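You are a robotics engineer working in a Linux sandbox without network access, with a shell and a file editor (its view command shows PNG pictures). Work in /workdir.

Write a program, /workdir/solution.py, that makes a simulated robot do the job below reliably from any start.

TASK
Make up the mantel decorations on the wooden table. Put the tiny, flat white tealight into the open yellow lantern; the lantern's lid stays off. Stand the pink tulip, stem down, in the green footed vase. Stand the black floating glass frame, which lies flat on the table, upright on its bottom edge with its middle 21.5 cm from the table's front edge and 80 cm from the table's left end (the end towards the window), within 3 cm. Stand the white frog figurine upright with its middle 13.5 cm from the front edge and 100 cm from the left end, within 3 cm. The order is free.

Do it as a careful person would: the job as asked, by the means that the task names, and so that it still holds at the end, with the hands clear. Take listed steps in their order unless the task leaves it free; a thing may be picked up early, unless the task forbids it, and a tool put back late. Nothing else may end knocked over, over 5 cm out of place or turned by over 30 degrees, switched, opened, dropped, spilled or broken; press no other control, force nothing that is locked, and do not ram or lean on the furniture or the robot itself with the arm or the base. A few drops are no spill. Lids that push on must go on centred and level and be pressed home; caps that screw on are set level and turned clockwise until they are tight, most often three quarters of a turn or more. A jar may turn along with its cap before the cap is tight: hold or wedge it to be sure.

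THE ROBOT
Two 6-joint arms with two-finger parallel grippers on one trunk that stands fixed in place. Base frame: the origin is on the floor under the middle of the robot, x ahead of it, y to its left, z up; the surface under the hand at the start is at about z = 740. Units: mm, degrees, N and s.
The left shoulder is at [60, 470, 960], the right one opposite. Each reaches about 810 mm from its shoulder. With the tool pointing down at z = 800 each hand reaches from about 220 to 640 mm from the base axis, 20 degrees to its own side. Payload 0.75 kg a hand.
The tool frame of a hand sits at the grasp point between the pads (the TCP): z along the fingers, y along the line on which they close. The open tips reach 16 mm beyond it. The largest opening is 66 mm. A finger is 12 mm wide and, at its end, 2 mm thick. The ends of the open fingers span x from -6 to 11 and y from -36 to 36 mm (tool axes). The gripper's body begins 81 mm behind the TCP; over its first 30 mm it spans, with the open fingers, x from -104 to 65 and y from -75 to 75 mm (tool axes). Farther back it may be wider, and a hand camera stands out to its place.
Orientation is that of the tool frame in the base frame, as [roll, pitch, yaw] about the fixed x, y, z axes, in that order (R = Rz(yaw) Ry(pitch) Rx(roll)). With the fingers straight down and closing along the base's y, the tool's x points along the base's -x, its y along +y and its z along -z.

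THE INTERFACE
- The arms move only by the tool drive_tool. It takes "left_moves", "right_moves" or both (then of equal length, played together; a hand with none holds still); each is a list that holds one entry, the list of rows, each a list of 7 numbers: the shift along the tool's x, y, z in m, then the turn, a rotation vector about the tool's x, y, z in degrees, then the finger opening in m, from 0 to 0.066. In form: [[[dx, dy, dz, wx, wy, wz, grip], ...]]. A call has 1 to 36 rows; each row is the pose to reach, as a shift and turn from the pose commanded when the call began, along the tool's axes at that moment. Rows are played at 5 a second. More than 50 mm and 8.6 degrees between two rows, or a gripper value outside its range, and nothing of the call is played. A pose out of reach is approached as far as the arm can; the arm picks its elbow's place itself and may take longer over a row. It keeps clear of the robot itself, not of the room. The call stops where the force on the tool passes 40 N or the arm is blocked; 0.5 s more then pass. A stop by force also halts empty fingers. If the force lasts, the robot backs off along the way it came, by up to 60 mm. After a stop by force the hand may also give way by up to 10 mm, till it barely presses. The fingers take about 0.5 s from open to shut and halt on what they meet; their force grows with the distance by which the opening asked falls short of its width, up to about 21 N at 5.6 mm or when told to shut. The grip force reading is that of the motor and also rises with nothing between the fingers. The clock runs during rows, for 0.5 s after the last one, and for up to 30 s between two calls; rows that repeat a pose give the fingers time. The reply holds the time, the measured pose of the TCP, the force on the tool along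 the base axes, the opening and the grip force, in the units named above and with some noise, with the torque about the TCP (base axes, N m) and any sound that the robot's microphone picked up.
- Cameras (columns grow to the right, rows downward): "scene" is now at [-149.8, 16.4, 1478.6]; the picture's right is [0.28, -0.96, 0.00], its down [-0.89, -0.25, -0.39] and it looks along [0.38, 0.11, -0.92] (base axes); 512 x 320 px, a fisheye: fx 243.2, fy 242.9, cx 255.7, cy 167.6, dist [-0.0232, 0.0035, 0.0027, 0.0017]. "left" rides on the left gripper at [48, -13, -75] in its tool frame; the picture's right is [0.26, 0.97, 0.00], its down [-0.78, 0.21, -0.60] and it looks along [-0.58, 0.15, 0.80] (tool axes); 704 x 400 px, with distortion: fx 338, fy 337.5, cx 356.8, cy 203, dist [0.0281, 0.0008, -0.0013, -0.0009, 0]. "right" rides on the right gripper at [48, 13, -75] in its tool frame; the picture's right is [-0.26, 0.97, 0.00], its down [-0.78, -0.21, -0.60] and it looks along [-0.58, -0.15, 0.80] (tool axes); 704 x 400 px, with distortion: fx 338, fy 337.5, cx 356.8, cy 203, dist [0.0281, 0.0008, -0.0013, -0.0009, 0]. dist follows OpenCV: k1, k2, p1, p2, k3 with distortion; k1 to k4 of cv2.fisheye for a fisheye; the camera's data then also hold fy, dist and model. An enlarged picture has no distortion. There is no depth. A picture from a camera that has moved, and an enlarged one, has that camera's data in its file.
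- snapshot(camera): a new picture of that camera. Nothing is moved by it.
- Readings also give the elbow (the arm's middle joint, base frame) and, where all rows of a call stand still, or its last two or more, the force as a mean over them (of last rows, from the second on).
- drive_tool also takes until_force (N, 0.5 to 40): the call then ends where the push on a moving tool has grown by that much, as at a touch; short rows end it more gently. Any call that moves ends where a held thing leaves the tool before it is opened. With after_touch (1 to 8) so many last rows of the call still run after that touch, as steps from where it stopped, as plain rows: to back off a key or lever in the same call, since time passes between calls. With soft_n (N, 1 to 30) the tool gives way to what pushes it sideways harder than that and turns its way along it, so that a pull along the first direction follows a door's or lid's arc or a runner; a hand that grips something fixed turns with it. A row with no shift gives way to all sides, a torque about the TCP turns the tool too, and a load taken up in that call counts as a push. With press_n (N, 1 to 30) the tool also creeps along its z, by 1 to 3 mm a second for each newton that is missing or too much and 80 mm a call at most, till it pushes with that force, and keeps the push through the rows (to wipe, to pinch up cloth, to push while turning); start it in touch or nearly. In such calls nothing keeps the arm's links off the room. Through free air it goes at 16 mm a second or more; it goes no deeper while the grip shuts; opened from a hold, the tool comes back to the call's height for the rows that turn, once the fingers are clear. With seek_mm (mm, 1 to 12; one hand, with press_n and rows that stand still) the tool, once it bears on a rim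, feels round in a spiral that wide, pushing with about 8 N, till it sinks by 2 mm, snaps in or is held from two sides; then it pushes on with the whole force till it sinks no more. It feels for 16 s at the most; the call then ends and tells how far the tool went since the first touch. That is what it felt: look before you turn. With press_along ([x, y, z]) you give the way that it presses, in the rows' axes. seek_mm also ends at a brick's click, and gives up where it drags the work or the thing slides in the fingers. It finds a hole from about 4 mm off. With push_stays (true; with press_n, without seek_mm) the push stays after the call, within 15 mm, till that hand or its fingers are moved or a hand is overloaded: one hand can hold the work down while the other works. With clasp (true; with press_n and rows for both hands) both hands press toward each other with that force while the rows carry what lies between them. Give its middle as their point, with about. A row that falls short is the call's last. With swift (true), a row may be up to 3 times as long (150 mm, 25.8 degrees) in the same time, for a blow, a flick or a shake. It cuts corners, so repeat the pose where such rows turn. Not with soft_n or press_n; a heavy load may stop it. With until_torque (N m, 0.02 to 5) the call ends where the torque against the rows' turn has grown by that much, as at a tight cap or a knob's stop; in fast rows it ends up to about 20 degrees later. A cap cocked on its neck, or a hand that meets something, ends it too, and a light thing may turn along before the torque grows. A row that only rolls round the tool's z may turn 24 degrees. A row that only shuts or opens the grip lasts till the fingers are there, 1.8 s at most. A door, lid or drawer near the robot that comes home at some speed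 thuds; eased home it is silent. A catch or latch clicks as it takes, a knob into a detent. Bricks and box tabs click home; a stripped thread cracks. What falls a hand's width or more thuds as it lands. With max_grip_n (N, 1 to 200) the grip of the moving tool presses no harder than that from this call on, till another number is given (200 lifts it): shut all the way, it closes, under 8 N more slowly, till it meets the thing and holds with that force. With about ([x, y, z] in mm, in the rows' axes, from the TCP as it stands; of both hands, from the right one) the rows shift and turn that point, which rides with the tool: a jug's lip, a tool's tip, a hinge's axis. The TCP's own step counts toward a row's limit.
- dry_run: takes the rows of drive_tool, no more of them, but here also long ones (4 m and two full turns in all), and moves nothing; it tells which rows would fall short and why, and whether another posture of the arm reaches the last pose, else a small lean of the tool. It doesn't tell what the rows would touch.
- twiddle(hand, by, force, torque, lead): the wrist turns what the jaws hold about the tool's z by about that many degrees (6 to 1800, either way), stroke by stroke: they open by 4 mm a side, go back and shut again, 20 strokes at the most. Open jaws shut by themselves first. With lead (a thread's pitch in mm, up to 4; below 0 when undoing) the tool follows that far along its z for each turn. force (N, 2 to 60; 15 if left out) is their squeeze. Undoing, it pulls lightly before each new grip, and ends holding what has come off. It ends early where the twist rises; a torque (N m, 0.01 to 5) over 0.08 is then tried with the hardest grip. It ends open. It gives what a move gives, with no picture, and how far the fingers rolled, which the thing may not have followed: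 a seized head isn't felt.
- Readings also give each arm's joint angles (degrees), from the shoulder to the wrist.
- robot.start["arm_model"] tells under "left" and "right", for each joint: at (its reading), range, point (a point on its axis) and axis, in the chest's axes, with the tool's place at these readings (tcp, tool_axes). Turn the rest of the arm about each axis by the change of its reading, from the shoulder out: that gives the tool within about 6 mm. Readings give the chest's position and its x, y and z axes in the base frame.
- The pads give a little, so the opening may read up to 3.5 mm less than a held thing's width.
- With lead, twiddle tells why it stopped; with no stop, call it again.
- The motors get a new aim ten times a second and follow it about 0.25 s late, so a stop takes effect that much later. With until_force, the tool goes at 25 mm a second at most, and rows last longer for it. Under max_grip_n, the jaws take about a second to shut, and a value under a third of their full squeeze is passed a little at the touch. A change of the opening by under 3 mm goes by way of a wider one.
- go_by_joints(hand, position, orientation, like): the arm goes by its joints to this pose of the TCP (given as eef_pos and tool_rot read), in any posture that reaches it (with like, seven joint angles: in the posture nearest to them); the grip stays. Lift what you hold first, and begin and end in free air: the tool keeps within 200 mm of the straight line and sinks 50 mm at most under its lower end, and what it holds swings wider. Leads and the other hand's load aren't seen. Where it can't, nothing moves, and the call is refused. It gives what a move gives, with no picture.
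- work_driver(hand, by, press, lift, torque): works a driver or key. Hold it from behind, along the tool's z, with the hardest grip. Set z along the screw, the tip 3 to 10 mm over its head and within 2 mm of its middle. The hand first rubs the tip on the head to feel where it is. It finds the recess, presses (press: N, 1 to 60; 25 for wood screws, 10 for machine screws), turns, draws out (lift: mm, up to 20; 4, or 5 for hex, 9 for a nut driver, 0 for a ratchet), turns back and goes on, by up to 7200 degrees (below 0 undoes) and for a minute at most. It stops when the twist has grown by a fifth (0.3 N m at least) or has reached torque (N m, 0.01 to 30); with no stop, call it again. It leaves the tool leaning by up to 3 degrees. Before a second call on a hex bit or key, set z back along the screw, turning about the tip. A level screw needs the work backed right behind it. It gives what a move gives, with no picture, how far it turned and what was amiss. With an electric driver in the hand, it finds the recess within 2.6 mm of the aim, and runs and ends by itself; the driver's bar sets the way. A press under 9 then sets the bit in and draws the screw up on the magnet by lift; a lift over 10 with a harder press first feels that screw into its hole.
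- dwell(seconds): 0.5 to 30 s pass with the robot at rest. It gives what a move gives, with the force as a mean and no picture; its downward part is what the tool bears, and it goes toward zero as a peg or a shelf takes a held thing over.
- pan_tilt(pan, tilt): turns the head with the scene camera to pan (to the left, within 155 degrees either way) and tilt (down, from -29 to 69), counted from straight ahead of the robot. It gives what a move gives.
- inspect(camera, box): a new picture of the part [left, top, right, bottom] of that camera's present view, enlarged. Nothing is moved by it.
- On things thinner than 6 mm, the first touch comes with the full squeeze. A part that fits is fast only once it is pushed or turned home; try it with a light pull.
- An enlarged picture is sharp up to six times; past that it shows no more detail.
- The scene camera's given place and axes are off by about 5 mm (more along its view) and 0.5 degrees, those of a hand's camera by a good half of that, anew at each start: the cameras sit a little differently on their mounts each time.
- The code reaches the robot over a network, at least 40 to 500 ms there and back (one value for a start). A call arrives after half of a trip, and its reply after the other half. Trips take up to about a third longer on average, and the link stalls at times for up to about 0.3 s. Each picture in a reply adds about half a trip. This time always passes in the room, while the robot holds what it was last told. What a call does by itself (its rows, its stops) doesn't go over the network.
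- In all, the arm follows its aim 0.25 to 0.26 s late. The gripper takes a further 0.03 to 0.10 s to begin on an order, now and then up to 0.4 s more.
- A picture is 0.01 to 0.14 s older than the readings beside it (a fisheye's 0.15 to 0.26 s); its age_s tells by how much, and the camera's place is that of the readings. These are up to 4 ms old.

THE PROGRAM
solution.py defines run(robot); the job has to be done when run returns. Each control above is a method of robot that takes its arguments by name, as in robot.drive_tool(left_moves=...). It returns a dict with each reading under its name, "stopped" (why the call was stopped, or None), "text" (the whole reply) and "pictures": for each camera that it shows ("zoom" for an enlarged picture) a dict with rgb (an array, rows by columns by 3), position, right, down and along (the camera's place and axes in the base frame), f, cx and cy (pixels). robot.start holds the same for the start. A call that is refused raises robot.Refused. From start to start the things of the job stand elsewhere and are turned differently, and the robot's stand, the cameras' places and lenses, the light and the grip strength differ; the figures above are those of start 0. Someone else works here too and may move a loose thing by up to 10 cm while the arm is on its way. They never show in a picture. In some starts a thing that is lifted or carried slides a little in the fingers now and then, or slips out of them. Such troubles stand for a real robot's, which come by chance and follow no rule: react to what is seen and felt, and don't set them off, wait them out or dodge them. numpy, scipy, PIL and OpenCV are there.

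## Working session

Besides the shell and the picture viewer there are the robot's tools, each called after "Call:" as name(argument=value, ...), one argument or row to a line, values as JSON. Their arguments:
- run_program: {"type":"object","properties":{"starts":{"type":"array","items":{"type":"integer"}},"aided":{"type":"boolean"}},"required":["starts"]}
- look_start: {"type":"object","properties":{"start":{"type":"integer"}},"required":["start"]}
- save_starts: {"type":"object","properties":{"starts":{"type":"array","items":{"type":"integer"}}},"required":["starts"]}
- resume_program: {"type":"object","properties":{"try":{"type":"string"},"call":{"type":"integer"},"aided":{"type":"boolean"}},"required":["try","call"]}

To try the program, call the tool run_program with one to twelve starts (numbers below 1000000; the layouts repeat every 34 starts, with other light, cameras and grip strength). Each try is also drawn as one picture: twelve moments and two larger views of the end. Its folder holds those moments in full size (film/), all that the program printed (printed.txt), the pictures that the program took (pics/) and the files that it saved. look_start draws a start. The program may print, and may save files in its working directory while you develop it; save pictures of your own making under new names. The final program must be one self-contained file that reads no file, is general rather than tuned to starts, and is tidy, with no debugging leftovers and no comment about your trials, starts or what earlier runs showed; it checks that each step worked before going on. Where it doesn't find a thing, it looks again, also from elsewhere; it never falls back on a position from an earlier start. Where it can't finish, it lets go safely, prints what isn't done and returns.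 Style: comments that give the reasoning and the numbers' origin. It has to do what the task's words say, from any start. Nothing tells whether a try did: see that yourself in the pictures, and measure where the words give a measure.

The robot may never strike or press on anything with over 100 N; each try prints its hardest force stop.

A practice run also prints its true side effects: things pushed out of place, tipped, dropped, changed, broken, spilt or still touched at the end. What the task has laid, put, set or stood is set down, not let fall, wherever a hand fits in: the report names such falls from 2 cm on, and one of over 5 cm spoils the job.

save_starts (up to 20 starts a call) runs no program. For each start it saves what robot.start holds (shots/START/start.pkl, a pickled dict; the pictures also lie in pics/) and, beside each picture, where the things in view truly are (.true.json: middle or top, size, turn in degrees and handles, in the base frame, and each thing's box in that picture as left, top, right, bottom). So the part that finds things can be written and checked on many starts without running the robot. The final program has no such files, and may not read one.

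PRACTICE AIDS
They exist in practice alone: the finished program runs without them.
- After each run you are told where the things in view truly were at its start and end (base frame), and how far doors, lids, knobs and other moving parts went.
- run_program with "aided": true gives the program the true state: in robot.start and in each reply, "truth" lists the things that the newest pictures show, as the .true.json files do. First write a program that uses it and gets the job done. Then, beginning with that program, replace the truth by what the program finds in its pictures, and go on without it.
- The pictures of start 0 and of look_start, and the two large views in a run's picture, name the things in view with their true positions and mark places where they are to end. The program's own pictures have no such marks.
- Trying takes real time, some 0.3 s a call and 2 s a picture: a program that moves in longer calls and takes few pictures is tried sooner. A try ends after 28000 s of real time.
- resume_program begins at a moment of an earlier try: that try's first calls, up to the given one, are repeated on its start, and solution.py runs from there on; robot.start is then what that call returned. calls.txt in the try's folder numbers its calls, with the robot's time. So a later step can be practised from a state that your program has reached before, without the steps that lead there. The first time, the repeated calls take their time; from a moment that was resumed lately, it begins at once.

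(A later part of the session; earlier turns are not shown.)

```bash
cd /workdir && cat src/b_shapes.py src/c_seeing.py
```

```text
# ------------------------------------------------------------------ shapes

def spread_on_sphere(count):
    """Evenly spread unit vectors (a Fibonacci spiral), 3 % long so that their hull fits the ball."""
    z = 1 - (2 * np.arange(count) + 1) / count
    around = np.arange(count) * np.pi * (3 - np.sqrt(5))
    return 1.03 * np.c_[np.sqrt(1 - z ** 2) * np.cos(around), np.sqrt(1 - z ** 2) * np.sin(around), z]


SPHERE = spread_on_sphere(40)
CIRCLE = np.array([rot_z(a)[:, 0] for a in range(0, 360, 10)])


def box(x, y, z):
    """The eight corners of a box with these ranges."""
    return np.array([[a, b, c] for a in x for b in y for c in z], float)


def skin(corners, spacing):
    """Points about `spacing` apart on the faces of a solid whose corners are ordered as in box."""
    grid = corners.reshape(2, 2, 2, 3)
    for axis in range(3):
        near, far = grid.take([0], axis), grid.take([1], axis)
        count = int(np.linalg.norm(far - near, axis=-1).max() / spacing) + 2
        grid = np.concatenate([near + t * (far - near) for t in np.linspace(0, 1, count)], axis)
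    outer = np.ones(grid.shape[:3], bool)
    outer[1:-1, 1:-1, 1:-1] = False
    return grid[outer]


class Shape:
    """A thing's form in its own axes: convex parts, each a colour (or None) and corner points.

    `rests` are its poses on a level surface at the origin. `girth` is half its usual thickness.
    """

    is_round = False

    def __init__(self, parts, rests, girth):
        self.parts, self.rests, self.girth = parts, rests, girth
        self.points = np.concatenate([points for _, points in parts])
        self.reach = lengths(self.points).max()
        self.colours = sorted({colour for colour, _ in parts if colour})
        # About 120 probes inside the coloured parts, shared out by size, serve the coarse search.
        rng = np.random.default_rng(0)
        sizes = np.array([np.sort(np.ptp(p, axis=0))[1:].prod() * bool(c) for c, p in parts])
        self.probes = []
        for (colour, points), count in zip(parts, np.ceil(120 * sizes / sizes.sum()).astype(int)):
            a, b = rng.choice(points, (2, count))
            inner = 0.85 * (a + rng.random((count, 1)) * (b - a)) + 0.15 * points.mean(0)
            self.probes += [(colour, point) for point in inner]


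class Turned(Shape):
    """A shell that is round about z, from its outline of (radius, height) and its wall thickness."""

    is_round = True

    def __init__(self, colour, outline, wall=0.0, bare=0):
        """The first `bare` stretches of the outline do not have the colour."""
        self.outline, self.wall = np.array(outline, float), wall
        self.radius, self.height = self.outline.max(0)
        rings = [CIRCLE * r + UP * z for r, z in self.outline]
        parts = [(colour if n >= bare else None, np.r_[a, b]) for n, (a, b) in enumerate(zip(rings, rings[1:]))]
        super().__init__(parts, [Pose(np.zeros(3))], self.radius)

    def distance(self, points):
        flat = np.c_[np.hypot(points[:, 0], points[:, 1]), points[:, 2]]
        inside = flat[:, 0] < np.interp(flat[:, 1], self.outline[:, 1], self.outline[:, 0])
        return to_segments(flat, self.outline[:-1], self.outline[1:])[0].min(0) - self.wall * inside


class Limbs(Shape):
    """Chains of balls (x, y, z, radius), each chain with a colour and a flattening along z."""

    def __init__(self, chains, rests, girth):
        links = [(colour, flat, a, b) for colour, flat, balls in chains for a, b in zip(balls, balls[1:])]
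        self.starts, self.ends = (np.array([link[n] for link in links], float) for n in (2, 3))
        super().__init__([(colour, np.concatenate([SPHERE * [1, 1, flat] * r + centre for *centre, r in pair]))
                          for colour, flat, *pair in links], rests, girth)

    def distance(self, points):
        gap, along = to_segments(points, self.starts[:, :3], self.ends[:, :3])
        return (gap - self.starts[:, 3:] - along * (self.ends - self.starts)[:, 3:]).min(0)


class PictureFrame(Shape):
    """x runs across, y to the top edge and z out of the face; the origin is the middle."""

    HALF = np.array([83.5, 114.0, 15.5])
    RAIL = 17.0
    GLASS = 1.5   # the front pane's face
    FLAT = Pose(UP * HALF[2], rot_z(-90))
    STANDING = Pose(UP * HALF[1], rot_y(-90) @ rot_z(-90))

    def __init__(self):
        x, y, z = self.HALF
        rails = [box((s * x, s * (x - self.RAIL)), (-y, y), (-z, z)) for s in (1, -1)]
        rails += [box((-x, x), (s * y, s * (y - self.RAIL)), (-z, z)) for s in (1, -1)]
        # The photo's green field lies below its sky: that tells the bottom edge from the top.
        super().__init__([("black", skin(rail, 32)) for rail in rails]
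                         + [("green", box((-48, 48), (-45, 5), (0, 1))), (None, box((-x, x), (-y, y), (0, 1)))],
                         [self.FLAT, self.STANDING], 40)

    def distance(self, points):
        return to_box(points, -self.HALF, self.HALF)


# All sizes are in mm, measured on the things themselves in calibrated pictures.
LANTERN = Turned("yellow", [(52, 0), (55.5, 6), (56, 215)], wall=6)
LID = Turned("yellow", [(57, 0), (57, 10), (44, 36), (15, 55), (15, 80), (0, 96)])
VASE = Turned("green", [(42, 0), (42, 10), (32, 25), (44, 50), (53, 80), (49, 110), (33, 140), (29, 155),
                        (35, 176)], wall=4)
VASE_FLOOR = 25.0   # inside, above the table
TEALIGHT = Turned("white", [(19, 0), (19, 14), (0, 14)], bare=1)   # the metal cup mirrors the wood
FRAME = PictureFrame()

# The origin is the middle of the bloom, and x runs from the stem to it. Lying on its bloom and
# the stem's end, the tulip slopes by 3 degrees; it may lie rolled by any angle.
STEM_END = np.array([-236.0, 2.0, 0.0])
STEM = [(-234, 2, 0, 2.7), (-196, -3.5, 0, 2.7), (-156, -7, 0, 2.7), (-120, -7.7, 0, 2.7), (-80, -5, 0, 2.7),
        (-24, 0.5, 0, 2.7)]
PETALS = ("pink", 1, [(-14, 0.5, 0, 10), (-3, 0, 0, 15), (14, 0, 0, 13.5)])
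BLOOM = Limbs([PETALS], [], 15)
TULIP = Limbs([("green", 1, STEM),
               ("green", 0.25, [(-132, -10, 0, 1), (-84, -15, 0, 7), (-35, -22.5, 0, 1)]),
               ("green", 0.25, [(-110, -4, 0, 1), (-72, 6, 0, 6), (-35, 21, 0, 1)]),
               PETALS],
              [Pose(UP * 15, rot_y(-3) @ rot_x(roll)) for roll in (0, 90, 180)], 15)
TULIP.probes = Limbs([("green", 1, STEM), PETALS], [], 15).probes   # the leaves may stand on edge

# The origin is on the table under the middle of the frog, which looks along -x. It tips over
# easily; its other rests, on its back and on its face, are the two wide faces of its hull.
FROG_HEAD = np.array([4.0, 15.0, 80.0])
FROG = Limbs([("white", 1, [(1, 12, 32, 28), (6, 16, 53, 20), (4, 16, 83, 18), (-4, 5, 86, 10)]),
              ("white", 1, [(-1, 24, 97, 6), (9, 7, 98, 6)]),
              ("white", 1, [(8, 27, 55, 11), (6, 35, 31, 12)]),
              ("white", 1, [(-8, 21, 17, 16), (-17, 52, 13, 11), (-27, 27, 10, 8), (-28, -20, 7, 7)]),
              ("white", 1, [(8, 0, 16, 12), (11, -26, 15, 10), (11, -53, 8, 7), (8, -49, 65, 6), (23, -49, 69, 4)]),
              ("white", 1, [(8, -2, 52, 8), (13, -42, 42, 6)])],
             [Pose(np.zeros(3)), Pose(UP * 28, rot_y(90) @ rot_z(5)), Pose(UP * 36, rot_y(-105))], 45)

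# A finger's sections as (z, inner face, outer face, half width), the faces counted from the
# half opening; then the gripper's rail, hand camera, side block, motor and wrist. Tool axes.
FINGER_SECTIONS = [(16, 0, 2, 5), (0, 0.5, 8, 10), (-20, 2.5, 17, 17), (-48, 6, 27, 28), (-78, 7, 27, 21)]
FINGER = [np.concatenate([box((-w, w), (inner, outer), [z]) for z, inner, outer, w in pair])
          for pair in zip(FINGER_SECTIONS, FINGER_SECTIONS[1:])]
GRIPPER = [box((-22, 17), (-76, 76), (-100, -75)), box((17, 62), (-24, 24), (-100, -70)),
           box((-112, -60), (-22, 22), (-135, -95)), box((-60, 15), (-22, 22), (-135, -95)),
           box((-35, 35), (-35, 35), (-215, -135))]
HAND_CAMERA = np.array([48.0, 0.0, -75.0])
FINGERTIP = 16.0     # beyond the TCP
LINK_RADIUS = 38.0   # of the forearm and the upper arm
PLATE = np.array([(-200.0, -610, 600), (178, 610, 830)])   # the robot's base plate, in the base frame

# The back of the table belongs to other things, which the cameras do not follow. These boxes
# keep the hands off them: (mm from the front edge), (mm from the left end), height.
KEEP_OUT = [((294, 900), (450, 508), 88),       # cream candle
            ((315, 900), (330, 490), 122),      # green candle, and both flames
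            ((305, 900), (0, 260), 160),        # clock
            ((340, 900), (1050, 1250), 235),    # wooden frame
            ((270, 900), (1280, 1800), 40),     # sponge
            ((410, 900), (1480, 1800), 150),    # printer
            ((480, 900), (0, 1800), 250),       # bottle and photo stand
            ((600, 900), (0, 1800), 1500),      # shelf
            ((-600, 900), (-600, -200), 1500)]  # wall with the window


def both_fingers(points, opening):
    one = points + [0, opening / 2, 0]
    return [one, one * [1, -1, 1]]


def arm_parts(arm, fingers_only=False):
    """The convex parts of an arm as it stands, in the base frame."""
    elbow, wrist, tcp, axes = chain(arm.side, arm.q)
    tool = Pose(tcp, axes)
    parts = [tool.apply(finger) for part in FINGER for finger in both_fingers(part, arm.width)]
    if not fingers_only:
        joints = [SPHERE * (LINK_RADIUS + 8) + joint for joint in (shoulder(arm.side), elbow, wrist)]
        parts += [tool.apply(part) for part in GRIPPER] + [np.r_[a, b] for a, b in zip(joints, joints[1:])]
    return parts


# ------------------------------------------------------------------ seeing

def silhouette(view, parts, margin=0):
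    """The window of a picture that some convex parts (in pixels) cover, and their mask in it."""
    every = np.concatenate(parts)
    size = np.array(view.rgb.shape[1::-1])
    low = np.clip(np.floor(every.min(0)) - margin, 0, size - 1).astype(int)
    high = np.clip(np.ceil(every.max(0)) + margin + 1, low + 1, size).astype(int)
    mask = np.zeros((high - low)[::-1], np.uint8)
    for part in parts:   # in sixteenths of a pixel
        cv2.fillConvexPoly(mask, cv2.convexHull(np.round((part - low) * 16).astype(np.int32)), 1, cv2.LINE_8, 4)
    return (slice(low[1], high[1]), slice(low[0], high[0])), mask


def cover(view, parts, grow):
    """Mask of the whole picture for convex parts in the base frame, grown by some pixels."""
    covered = np.zeros(view.rgb.shape[:2], np.uint8)
    ahead = [part[view.depth(part) > 5] for part in parts]
    pixels = [view.pixels(part) for part in ahead if len(part) > 2]
    if pixels:
        window, mask = silhouette(view, pixels)
        covered[window] = mask
    return cv2.dilate(covered, np.ones((2 * grow + 1,) * 2, np.uint8)) > 0


def log_colour(rgb):
    """Red over green, green over blue, and brightness, as logarithms: shade changes only the last."""
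    r, g, b = cv2.split(np.log(cv2.GaussianBlur(rgb.astype(np.float32), (0, 0), 0.7) + 4))
    return np.dstack([r - g, g - b, (r + g + b) / 3])


def colour_votes(colour, tone):
    """From -1 (surely not that colour) to 1, for log colours less the wood's.

    Against the wood, yellow is (+0.1, +1.0), green (-0.45, +0.5), pink (+0.65, -0.4) and
    white (-0.18, -0.24) under any light. Each limit lies about half way.
    """
    red, blue, light = cv2.split(tone)
    margins = {"yellow": [(blue - 0.45) / 0.2, (red + 0.27) / 0.08],
               "green": [(-0.25 - red) / 0.1, (blue + 0.05) / 0.1],
               "pink": [(red - 0.3) / 0.15, (-0.12 - blue) / 0.1],
               "white": [(-0.12 - blue) / 0.06, (-0.04 - red) / 0.05, (red + 0.3) / 0.05, (blue + 0.45) / 0.08,
                         (light + 0.8) / 0.2],
               "black": [(-0.65 - light) / 0.25]}[colour]
    return np.clip(np.minimum.reduce(margins), -1, 1)


class Look:
    """A view with its colours told against the table's wood, and the robot's place in it."""

    def __init__(self, view, wood, robot_parts):
        """`wood` is the camera's last log colour of the table, in case this view shows too little."""
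        self.view = view
        self.robot = cover(view, robot_parts, 4)
        self.blank = view.rgb.max(2) == 0
        colours = log_colour(view.rgb)
        red, blue, _ = cv2.split(colours)
        wooden = (abs(red - 0.2) < 0.14) & (abs(blue - 0.25) < 0.13) & ~self.robot
        self.wood = np.median(colours[wooden], axis=0) if wood is None or wooden.mean() > 0.15 else wood
        self.tone = colours - self.wood

    def votes(self, shape, others):
        """A map of votes for each of a shape's colours, with 0 where nothing can be told.

        Other things may hide the shape, and they account for their own colours and for white
        (their gloss). The robot accounts for black and white.
        """
        screens = [(self.robot, ["black"])]
        screens += [(cover(self.view, thing.parts(), 2), thing.shape.colours) for thing in others]
        maps = {}
        for colour in shape.colours:
            votes = maps[colour] = colour_votes(colour, self.tone)
            votes[self.blank] = 0
            for screen, colours in screens:
                votes[screen] = 0 if colour in [*colours, "white"] else np.maximum(votes[screen], 0)
        return maps


class Match(NamedTuple):
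    """How a pose fits the pictures."""

    pose: Pose
    score: float    # votes within the outline, in square mm
    seen: float     # share of the thing that is in sight, in the best view
    purity: float   # share of that which has the right colour
    spill: float    # share of a band round the outline that has the colour too

    @property
    def good(self):
        return self.seen > 0.25 and self.purity > 0.72 and self.spill < 0.3


class Fitter:
    """Fits a shape's outline to the colours in some looks."""

    CELL = 4.0   # of the coarse search, in mm: under the thickness of the tulip's stem

    def __init__(self, shape, looks, others):
        self.shape = shape
        self.sources = [(look.view, look.votes(shape, others)) for look in looks]
        self.cuts = np.cumsum([len(points) for _, points in shape.parts])[:-1]

    def _outlines(self, pose, band=0.0):
        """For each view and colour: the votes near the outline, its mask, and mm per pixel."""
        points = pose.apply(self.shape.points)
        for view, maps in self.sources:
            depth = view.depth(points)
            if depth.min() < 15:   # beside or behind the lens
                continue
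            pixel = depth.mean() / view.focal[0]
            parts = np.split(view.pixels(points), self.cuts)
            for colour, votes in maps.items():
                own = [part for part, (tint, _) in zip(parts, self.shape.parts) if tint == colour]
                window, mask = silhouette(view, own, int(band / pixel))
                yield votes[window], mask, pixel

    def score(self, pose):
        return sum(cv2.mean(votes, mask)[0] * cv2.countNonZero(mask) * pixel ** 2
                   for votes, mask, pixel in self._outlines(pose))

    def judge(self, pose):
        agree, clash, spilt, around = np.full(4, 1e-6)
        for votes, mask, pixel in self._outlines(pose, band=10):
            gap = cv2.distanceTransform(1 - mask, cv2.DIST_L2, 3) * pixel
            inside, band = votes[mask > 0] * pixel ** 2, votes[(gap > 3) & (gap < 10)] * pixel ** 2
            agree += inside[inside > 0].sum()
            clash -= inside[inside < 0].sum()
            spilt += band[band > 0].sum()
            around += np.abs(band).sum()
        seen = 0.0
        for view, maps in self.sources:
            points = pose.apply([point for _, point in self.shape.probes])
            pixels = np.round(view.pixels(points)).astype(int)
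            seen = max(seen, np.mean([shown and maps[colour][v, u] != 0 for (colour, _), (u, v), shown
                                      in zip(self.shape.probes, pixels, view.shows(points))]))
        return Match(pose, agree - clash, seen, agree / (agree + clash), spilt / around)

    def polish(self, pose, moves, about=None, steps=(6, 1.5)):
        """The best pose nearby. Each row of `moves` is a shift and turn worth about 1 mm."""
        def at(x):
            change = x @ moves
            return pose.turned(turn(change[3:]), about).shifted(change[:3])

        x = np.zeros(len(moves))
        for step in steps:   # the small pull towards the start keeps what is not seen from drifting
            x = minimize(lambda x: 0.5 * norm(x) - self.score(at(x)), x, method="Nelder-Mead",
                         options={"initial_simplex": x + np.r_[[0 * x], step * np.eye(len(x))],
                                  "xatol": step / 8, "fatol": np.inf, "maxfev": 50 * len(x)}).x
        return self.judge(at(x))

    def settle(self, pose):
        """Polish a pose by sliding and turning it on the table."""
        moves = [*np.eye(6)[:2]]
        if not self.shape.is_round:
            moves.append(np.r_[0, 0, 0, UP * np.degrees(1 / self.shape.reach)])
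        if self.shape is TULIP:   # it also rolls, and 3 degrees are 1 mm at its leaves
            moves.append(np.r_[0, 0, 0, 3 * pose.axes[:, 0]])
        return self.polish(pose, np.array(moves))

    def sweep(self, low, high, count=3):
        """Try every resting pose in a stretch of the table, coarsely; the best few, polished."""
        pad = int(self.shape.reach / self.CELL) + 2
        size = ((high - low) / self.CELL).astype(int)
        cells = (np.mgrid[-pad:size[0] + pad, -pad:size[1] + pad].reshape(2, -1).T) * self.CELL + low
        layers = {}

        def layer(colour, height):
            """Votes on a level plane; wide patches count little, and hidden ones a little against."""
            if (colour, height) not in layers:
                points = np.c_[cells, np.full(len(cells), TABLE_Z + height)]
                total = sum(sample(maps[colour], view.pixels(points).reshape(*(size + 2 * pad), 2))
                            * (view.depth(points) > 15).reshape(size + 2 * pad) for view, maps in self.sources)
                wide = cv2.GaussianBlur(np.maximum(total, 0), (0, 0), self.shape.girth / self.CELL)
                layers[colour, height] = total - wide - 0.3 * (total == 0)
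            return layers[colour, height]

        best, which, tried = np.full(size, -np.inf), np.zeros(size, int), []
        stride = np.degrees(2.5 * self.CELL / self.shape.reach)
        for rest in self.shape.rests:
            for yaw in [0] if self.shape.is_round else np.arange(0, 360, stride):
                pose = Pose(UP * TABLE_Z, rot_z(yaw)) @ rest
                total = np.zeros(size, np.float32)
                for (colour, _), (x, y, z) in zip(self.shape.probes, pose.apply([p for _, p in self.shape.probes])):
                    i, j = round(x / self.CELL) + pad, round(y / self.CELL) + pad
                    total += layer(colour, 7 * round((z - TABLE_Z) / 7))[i:i + size[0], j:j + size[1]]
                which[total > best] = len(tried)
                best = np.maximum(best, total)
                tried.append(pose)
        matches = []
        for _ in range(count):
            i, j = np.unravel_index(best.argmax(), size)
            matches.append(self.settle(tried[which[i, j]].shifted(at_height(low + self.CELL * np.array([i, j]), 0))))
            best[max(i - 12, 0):i + 13, max(j - 12, 0):j + 13] = -np.inf
        return matches


def first_step(look, hidden, start, length, width):
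    """How far from a pose, along its x, the tone first steps all across a width (y); and how sharply.

    The step is taken over 4 mm and averaged across what shows of the width, 21 cm at the least.
    So grain and single things stay under 0.07, while the table's edges reach 0.2.
    """
    grid = np.mgrid[:length, :width:3, :1].reshape(3, -1).T
    pixels = look.view.pixels(start.apply(grid)).reshape(length, -1, 2)
    strip, shown = sample(look.tone, pixels), sample(np.float32(~hidden), pixels) > 0.99
    both = shown[:-4] & shown[4:]
    steps = np.clip((strip[:-4] - strip[4:]) * [2, 2, 1], -0.3, 0.3) * both[..., None]
    size = lengths(steps.sum(1)) / np.maximum(both.sum(1), 70)
    if size.max() < 0.11:
        return None, 0
    rows = np.flatnonzero(size > 0.11)[0] + np.arange(-1, 6)
    weights = size.take(rows, mode="clip") ** 2
    return rows @ weights / weights.sum() + 2, weights.sum()


def find_table(look):
    """The pose of the table's front left corner (x inwards, y to the left), from a mosaic.

    Both edges are sought outwards from the middle of the top. Beyond the front edge lies the
    darker wood of the rim; where the table stands close, the robot's plate hides all but its ends.
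    """
    def grown(mask):
        return cv2.dilate(np.uint8(mask | look.robot | look.blank), np.ones((5, 5))) > 0

    middle = Pose(np.array([540, 400, TABLE_Z]), rot_z(90))
    vessels = np.maximum(colour_votes("yellow", look.tone), colour_votes("green", look.tone)) > 0
    to_end, _ = first_step(look, grown(vessels), middle, 540, 220)
    if to_end is None:
        raise Trouble("the table's left end was not seen")
    end = middle.apply([to_end, 110, 0])
    red, blue, _ = cv2.split(look.tone)
    not_wood = grown((red < -0.13) | (red > 0.3) | (blue < -0.16) | (blue > 0.4))
    # The table stands square to the robot, but the calibration may turn the map by a degree.
    starts = [Pose(end, rot_z(180 + yaw)) @ Pose(np.array([0, 8.0, 0])) for yaw in np.arange(-2, 2.01, 0.1)]
    start, to_front, _ = max(((start, *first_step(look, not_wood, start, 270, 1700)) for start in starts),
                             key=lambda found: found[2])
    if to_front is None:
        raise Trouble("the table's front edge was not seen")
    # The rim is rounded and turns dark some 8 mm down, which from the head looks 5 mm nearer.
    return start @ Pose(np.array([to_front - 5, -8, 0]), rot_z(180))


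def surroundings(points, margin):
    """Some points, each shifted by a margin both ways along each axis."""
    return np.concatenate([np.add(points, shift) for shift in margin * np.r_[np.eye(3), -np.eye(3)]])


class Thing:
    def __init__(self, name, shape):
        self.name, self.shape = name, shape
        self.pose = None      # None while its place is not known
        self.seen = False     # whether the last look at it bore the pose out
        self.resting = True   # on the table; if not, it is in a hand or in its vessel

    def parts(self):
        return [self.pose.apply(points) for _, points in self.shape.parts]

    def points(self):
        return self.pose.apply(self.shape.points)


def nearest_rest(thing):
    """The pose of rest on the table that is nearest to the thing's pose."""
    rest = max(thing.shape.rests, key=lambda rest: rest.axes[2] @ thing.pose.axes[2])
    turned = thing.pose.axes @ rest.axes.T
    yaw = 0 if thing.shape.is_round else heading([turned[0, 0] + turned[1, 1], turned[1, 0] - turned[0, 1]])
    return Pose(at_height(thing.pose.position, TABLE_Z), rot_z(yaw)) @ rest


class Scene:
    """Where the table and the things are, kept up to date by looking."""

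    def __init__(self, eyes):
        self.eyes, self.arms = eyes, eyes.arms
        self.wood = {}
        # The big ones come first: once placed, they account for their pixels.
        self.things = [Thing("lantern", LANTERN), Thing("lid", LID), Thing("vase", VASE), Thing("frame", FRAME),
                       Thing("frog", FROG), Thing("tulip", TULIP), Thing("tealight", TEALIGHT)]
        self.lantern, _, self.vase, self.frame, self.frog, self.tulip, self.tealight = self.things
        self.table = find_table(self._look("scene", mosaic(eyes.tiles), [box(*PLATE.T)]))

    def _look(self, camera, view, robot_parts):
        look = Look(view, self.wood.get(camera), robot_parts)
        self.wood[camera] = look.wood
        return look

    def by_head(self, view):
        parts = [part for arm in self.arms.values() for part in arm_parts(arm)]
        return self._look("scene", view, parts + [box(*PLATE.T)])

    def by_hand(self, arm, points=None):
        parts = [part for each in self.arms.values() for part in arm_parts(each, fingers_only=each is arm)]
        return self._look(arm.side, self.eyes.hand(arm, points), parts + [skin(box(*PLATE.T), 60)])

    def on_table(self, depth, from_left):
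        return self.table.apply([depth, -from_left, 0])

    def kept_out(self, point):
        """Whether a point is among the other things, where a clock's dial can pass for a tealight."""
        depth, from_left, _ = self.table.local(point) * [1, -1, 1]
        return any(near < depth < far and left < from_left < right for (near, far), (left, right), _ in KEEP_OUT)

    def known(self):
        return [thing for thing in self.things if thing.pose is not None]

    def fitter(self, thing, looks, shape=None):
        return Fitter(shape or thing.shape, looks, [other for other in self.known() if other is not thing])

    def update(self, thing, looks):
        """Find a thing on the table in these looks, first where it was, then anywhere."""
        fitter, matches, gone = self.fitter(thing, looks), [], False
        thing.seen = False
        if thing.pose is not None:
            before = fitter.judge(thing.pose)
            if before.seen < 0.25:   # hidden: nothing speaks against its place
                return
            matches, gone = [fitter.settle(thing.pose)], before.seen > 0.4 and before.purity < 0.5
        if not any(match.good and match.purity > 0.82 for match in matches):
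            corners = np.array([self.on_table(-10, 1600), self.on_table(380, 0)])[:, :2]
            matches += fitter.sweep(corners.min(0), corners.max(0))
        matches = [match for match in matches if match.good and not self.kept_out(match.pose.position)]
        if matches:
            thing.pose, thing.seen = max(matches, key=lambda m: m.score * (1 - 2 * m.spill)).pose, True
        elif gone:
            thing.pose = None

    def look_round(self, point, arm=None, radius=260):
        """Look at the things within a radius of a point, by the head and perhaps a hand."""
        near = [thing for thing in self.known() if thing.resting and norm((point - thing.pose.position)[:2]) < radius]
        looks = [self.by_hand(arm)] if arm else []
        zooms = []
        for thing in near:
            if not any(zoom.shows(thing.points(), 20).all() for zoom in zooms):
                zooms.append(self.eyes.zoom(surroundings(thing.points(), 40), 60))
        looks += [self.by_head(zoom) for zoom in zooms]
        for thing in self.things:
            if thing in near or thing.pose is None:
                self.update(thing, looks)

    def look_everywhere(self):
        looks = [self.by_head(mosaic(self.eyes.scan()))]
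        for thing in self.things:
            if thing.resting:
                self.update(thing, looks)

    def from_two_sides(self, points, watcher):
        """Looks by the head and by a hand that watches from the side: one alone shows no depth."""
        return [self.by_head(self.eyes.zoom(points)), self.by_hand(watcher, points)]

    def fit_held_tulip(self, arm, watcher):
        """How the tulip sits in the fingers; it pivots between the pads most readily."""
        before = self.tulip.pose
        fitter = self.fitter(self.tulip, self.from_two_sides(surroundings(self.tulip.points(), 45), watcher))
        pivoted = [before.turned(turn(arm.pose.axes[:, 1] * angle)) for angle in np.arange(-90, 91, 1.5)]
        turns = before.axes.T * [[3], [0.4], [0.4]]   # 1 mm at the leaves and at the middle of the stem
        moves = np.block([[np.eye(3), np.zeros((3, 3))], [np.zeros((3, 3)), turns]])
        starts = [before, max(pivoted, key=fitter.score)]
        return max((fitter.polish(pose, moves, steps=(8, 4, 1.5)) for pose in starts), key=lambda match: match.score)

    def tulip_in_vase(self, watcher):
        """Whether the bloom is over the vase, a stem's length from its floor.

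        The stem leans on the neck, by 20 degrees at the most, and its foot slides the other way.
        """
        floor = self.vase.pose.position + UP * VASE_FLOOR
        upright = Pose(floor - UP * STEM_END[0], rot_y(-90))
        fitter = self.fitter(self.tulip, self.from_two_sides(surroundings([upright.position], 90), watcher), BLOOM)
        leans = [upright.turned(turn((a, b, 0)), floor + UP * 60) for a in range(-24, 25, 4) for b in range(-24, 25, 4)]
        match = fitter.polish(max(leans, key=fitter.score), np.eye(6)[:3])
        stem = match.pose.position - floor
        if match.good and abs(norm(stem) + STEM_END[0]) < 25 and angle_between(stem, UP) < 25:
            self.tulip.pose = match.pose
        return self.tulip.pose is match.pose

    def tealight_in_lantern(self, look):
        """Whether, seen from above, a disc of nearly the tealight's size hides the yellow floor."""
        grid = np.mgrid[-50:51, -50:51].reshape(2, -1).T
        points = self.lantern.pose.position + np.c_[grid, np.full(len(grid), 20)]
        pale = np.where(look.robot, np.float32(0), -colour_votes("yellow", look.tone))
        floor = sample(pale, look.view.pixels(points).reshape(101, 101, 2))
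        disc = cv2.getStructuringElement(cv2.MORPH_ELLIPSE, (31, 31)).astype(np.float32)
        share = cv2.filter2D(floor, -1, disc / disc.sum()).ravel()
        return share[lengths(grid) < 35].max() > 0.8
```

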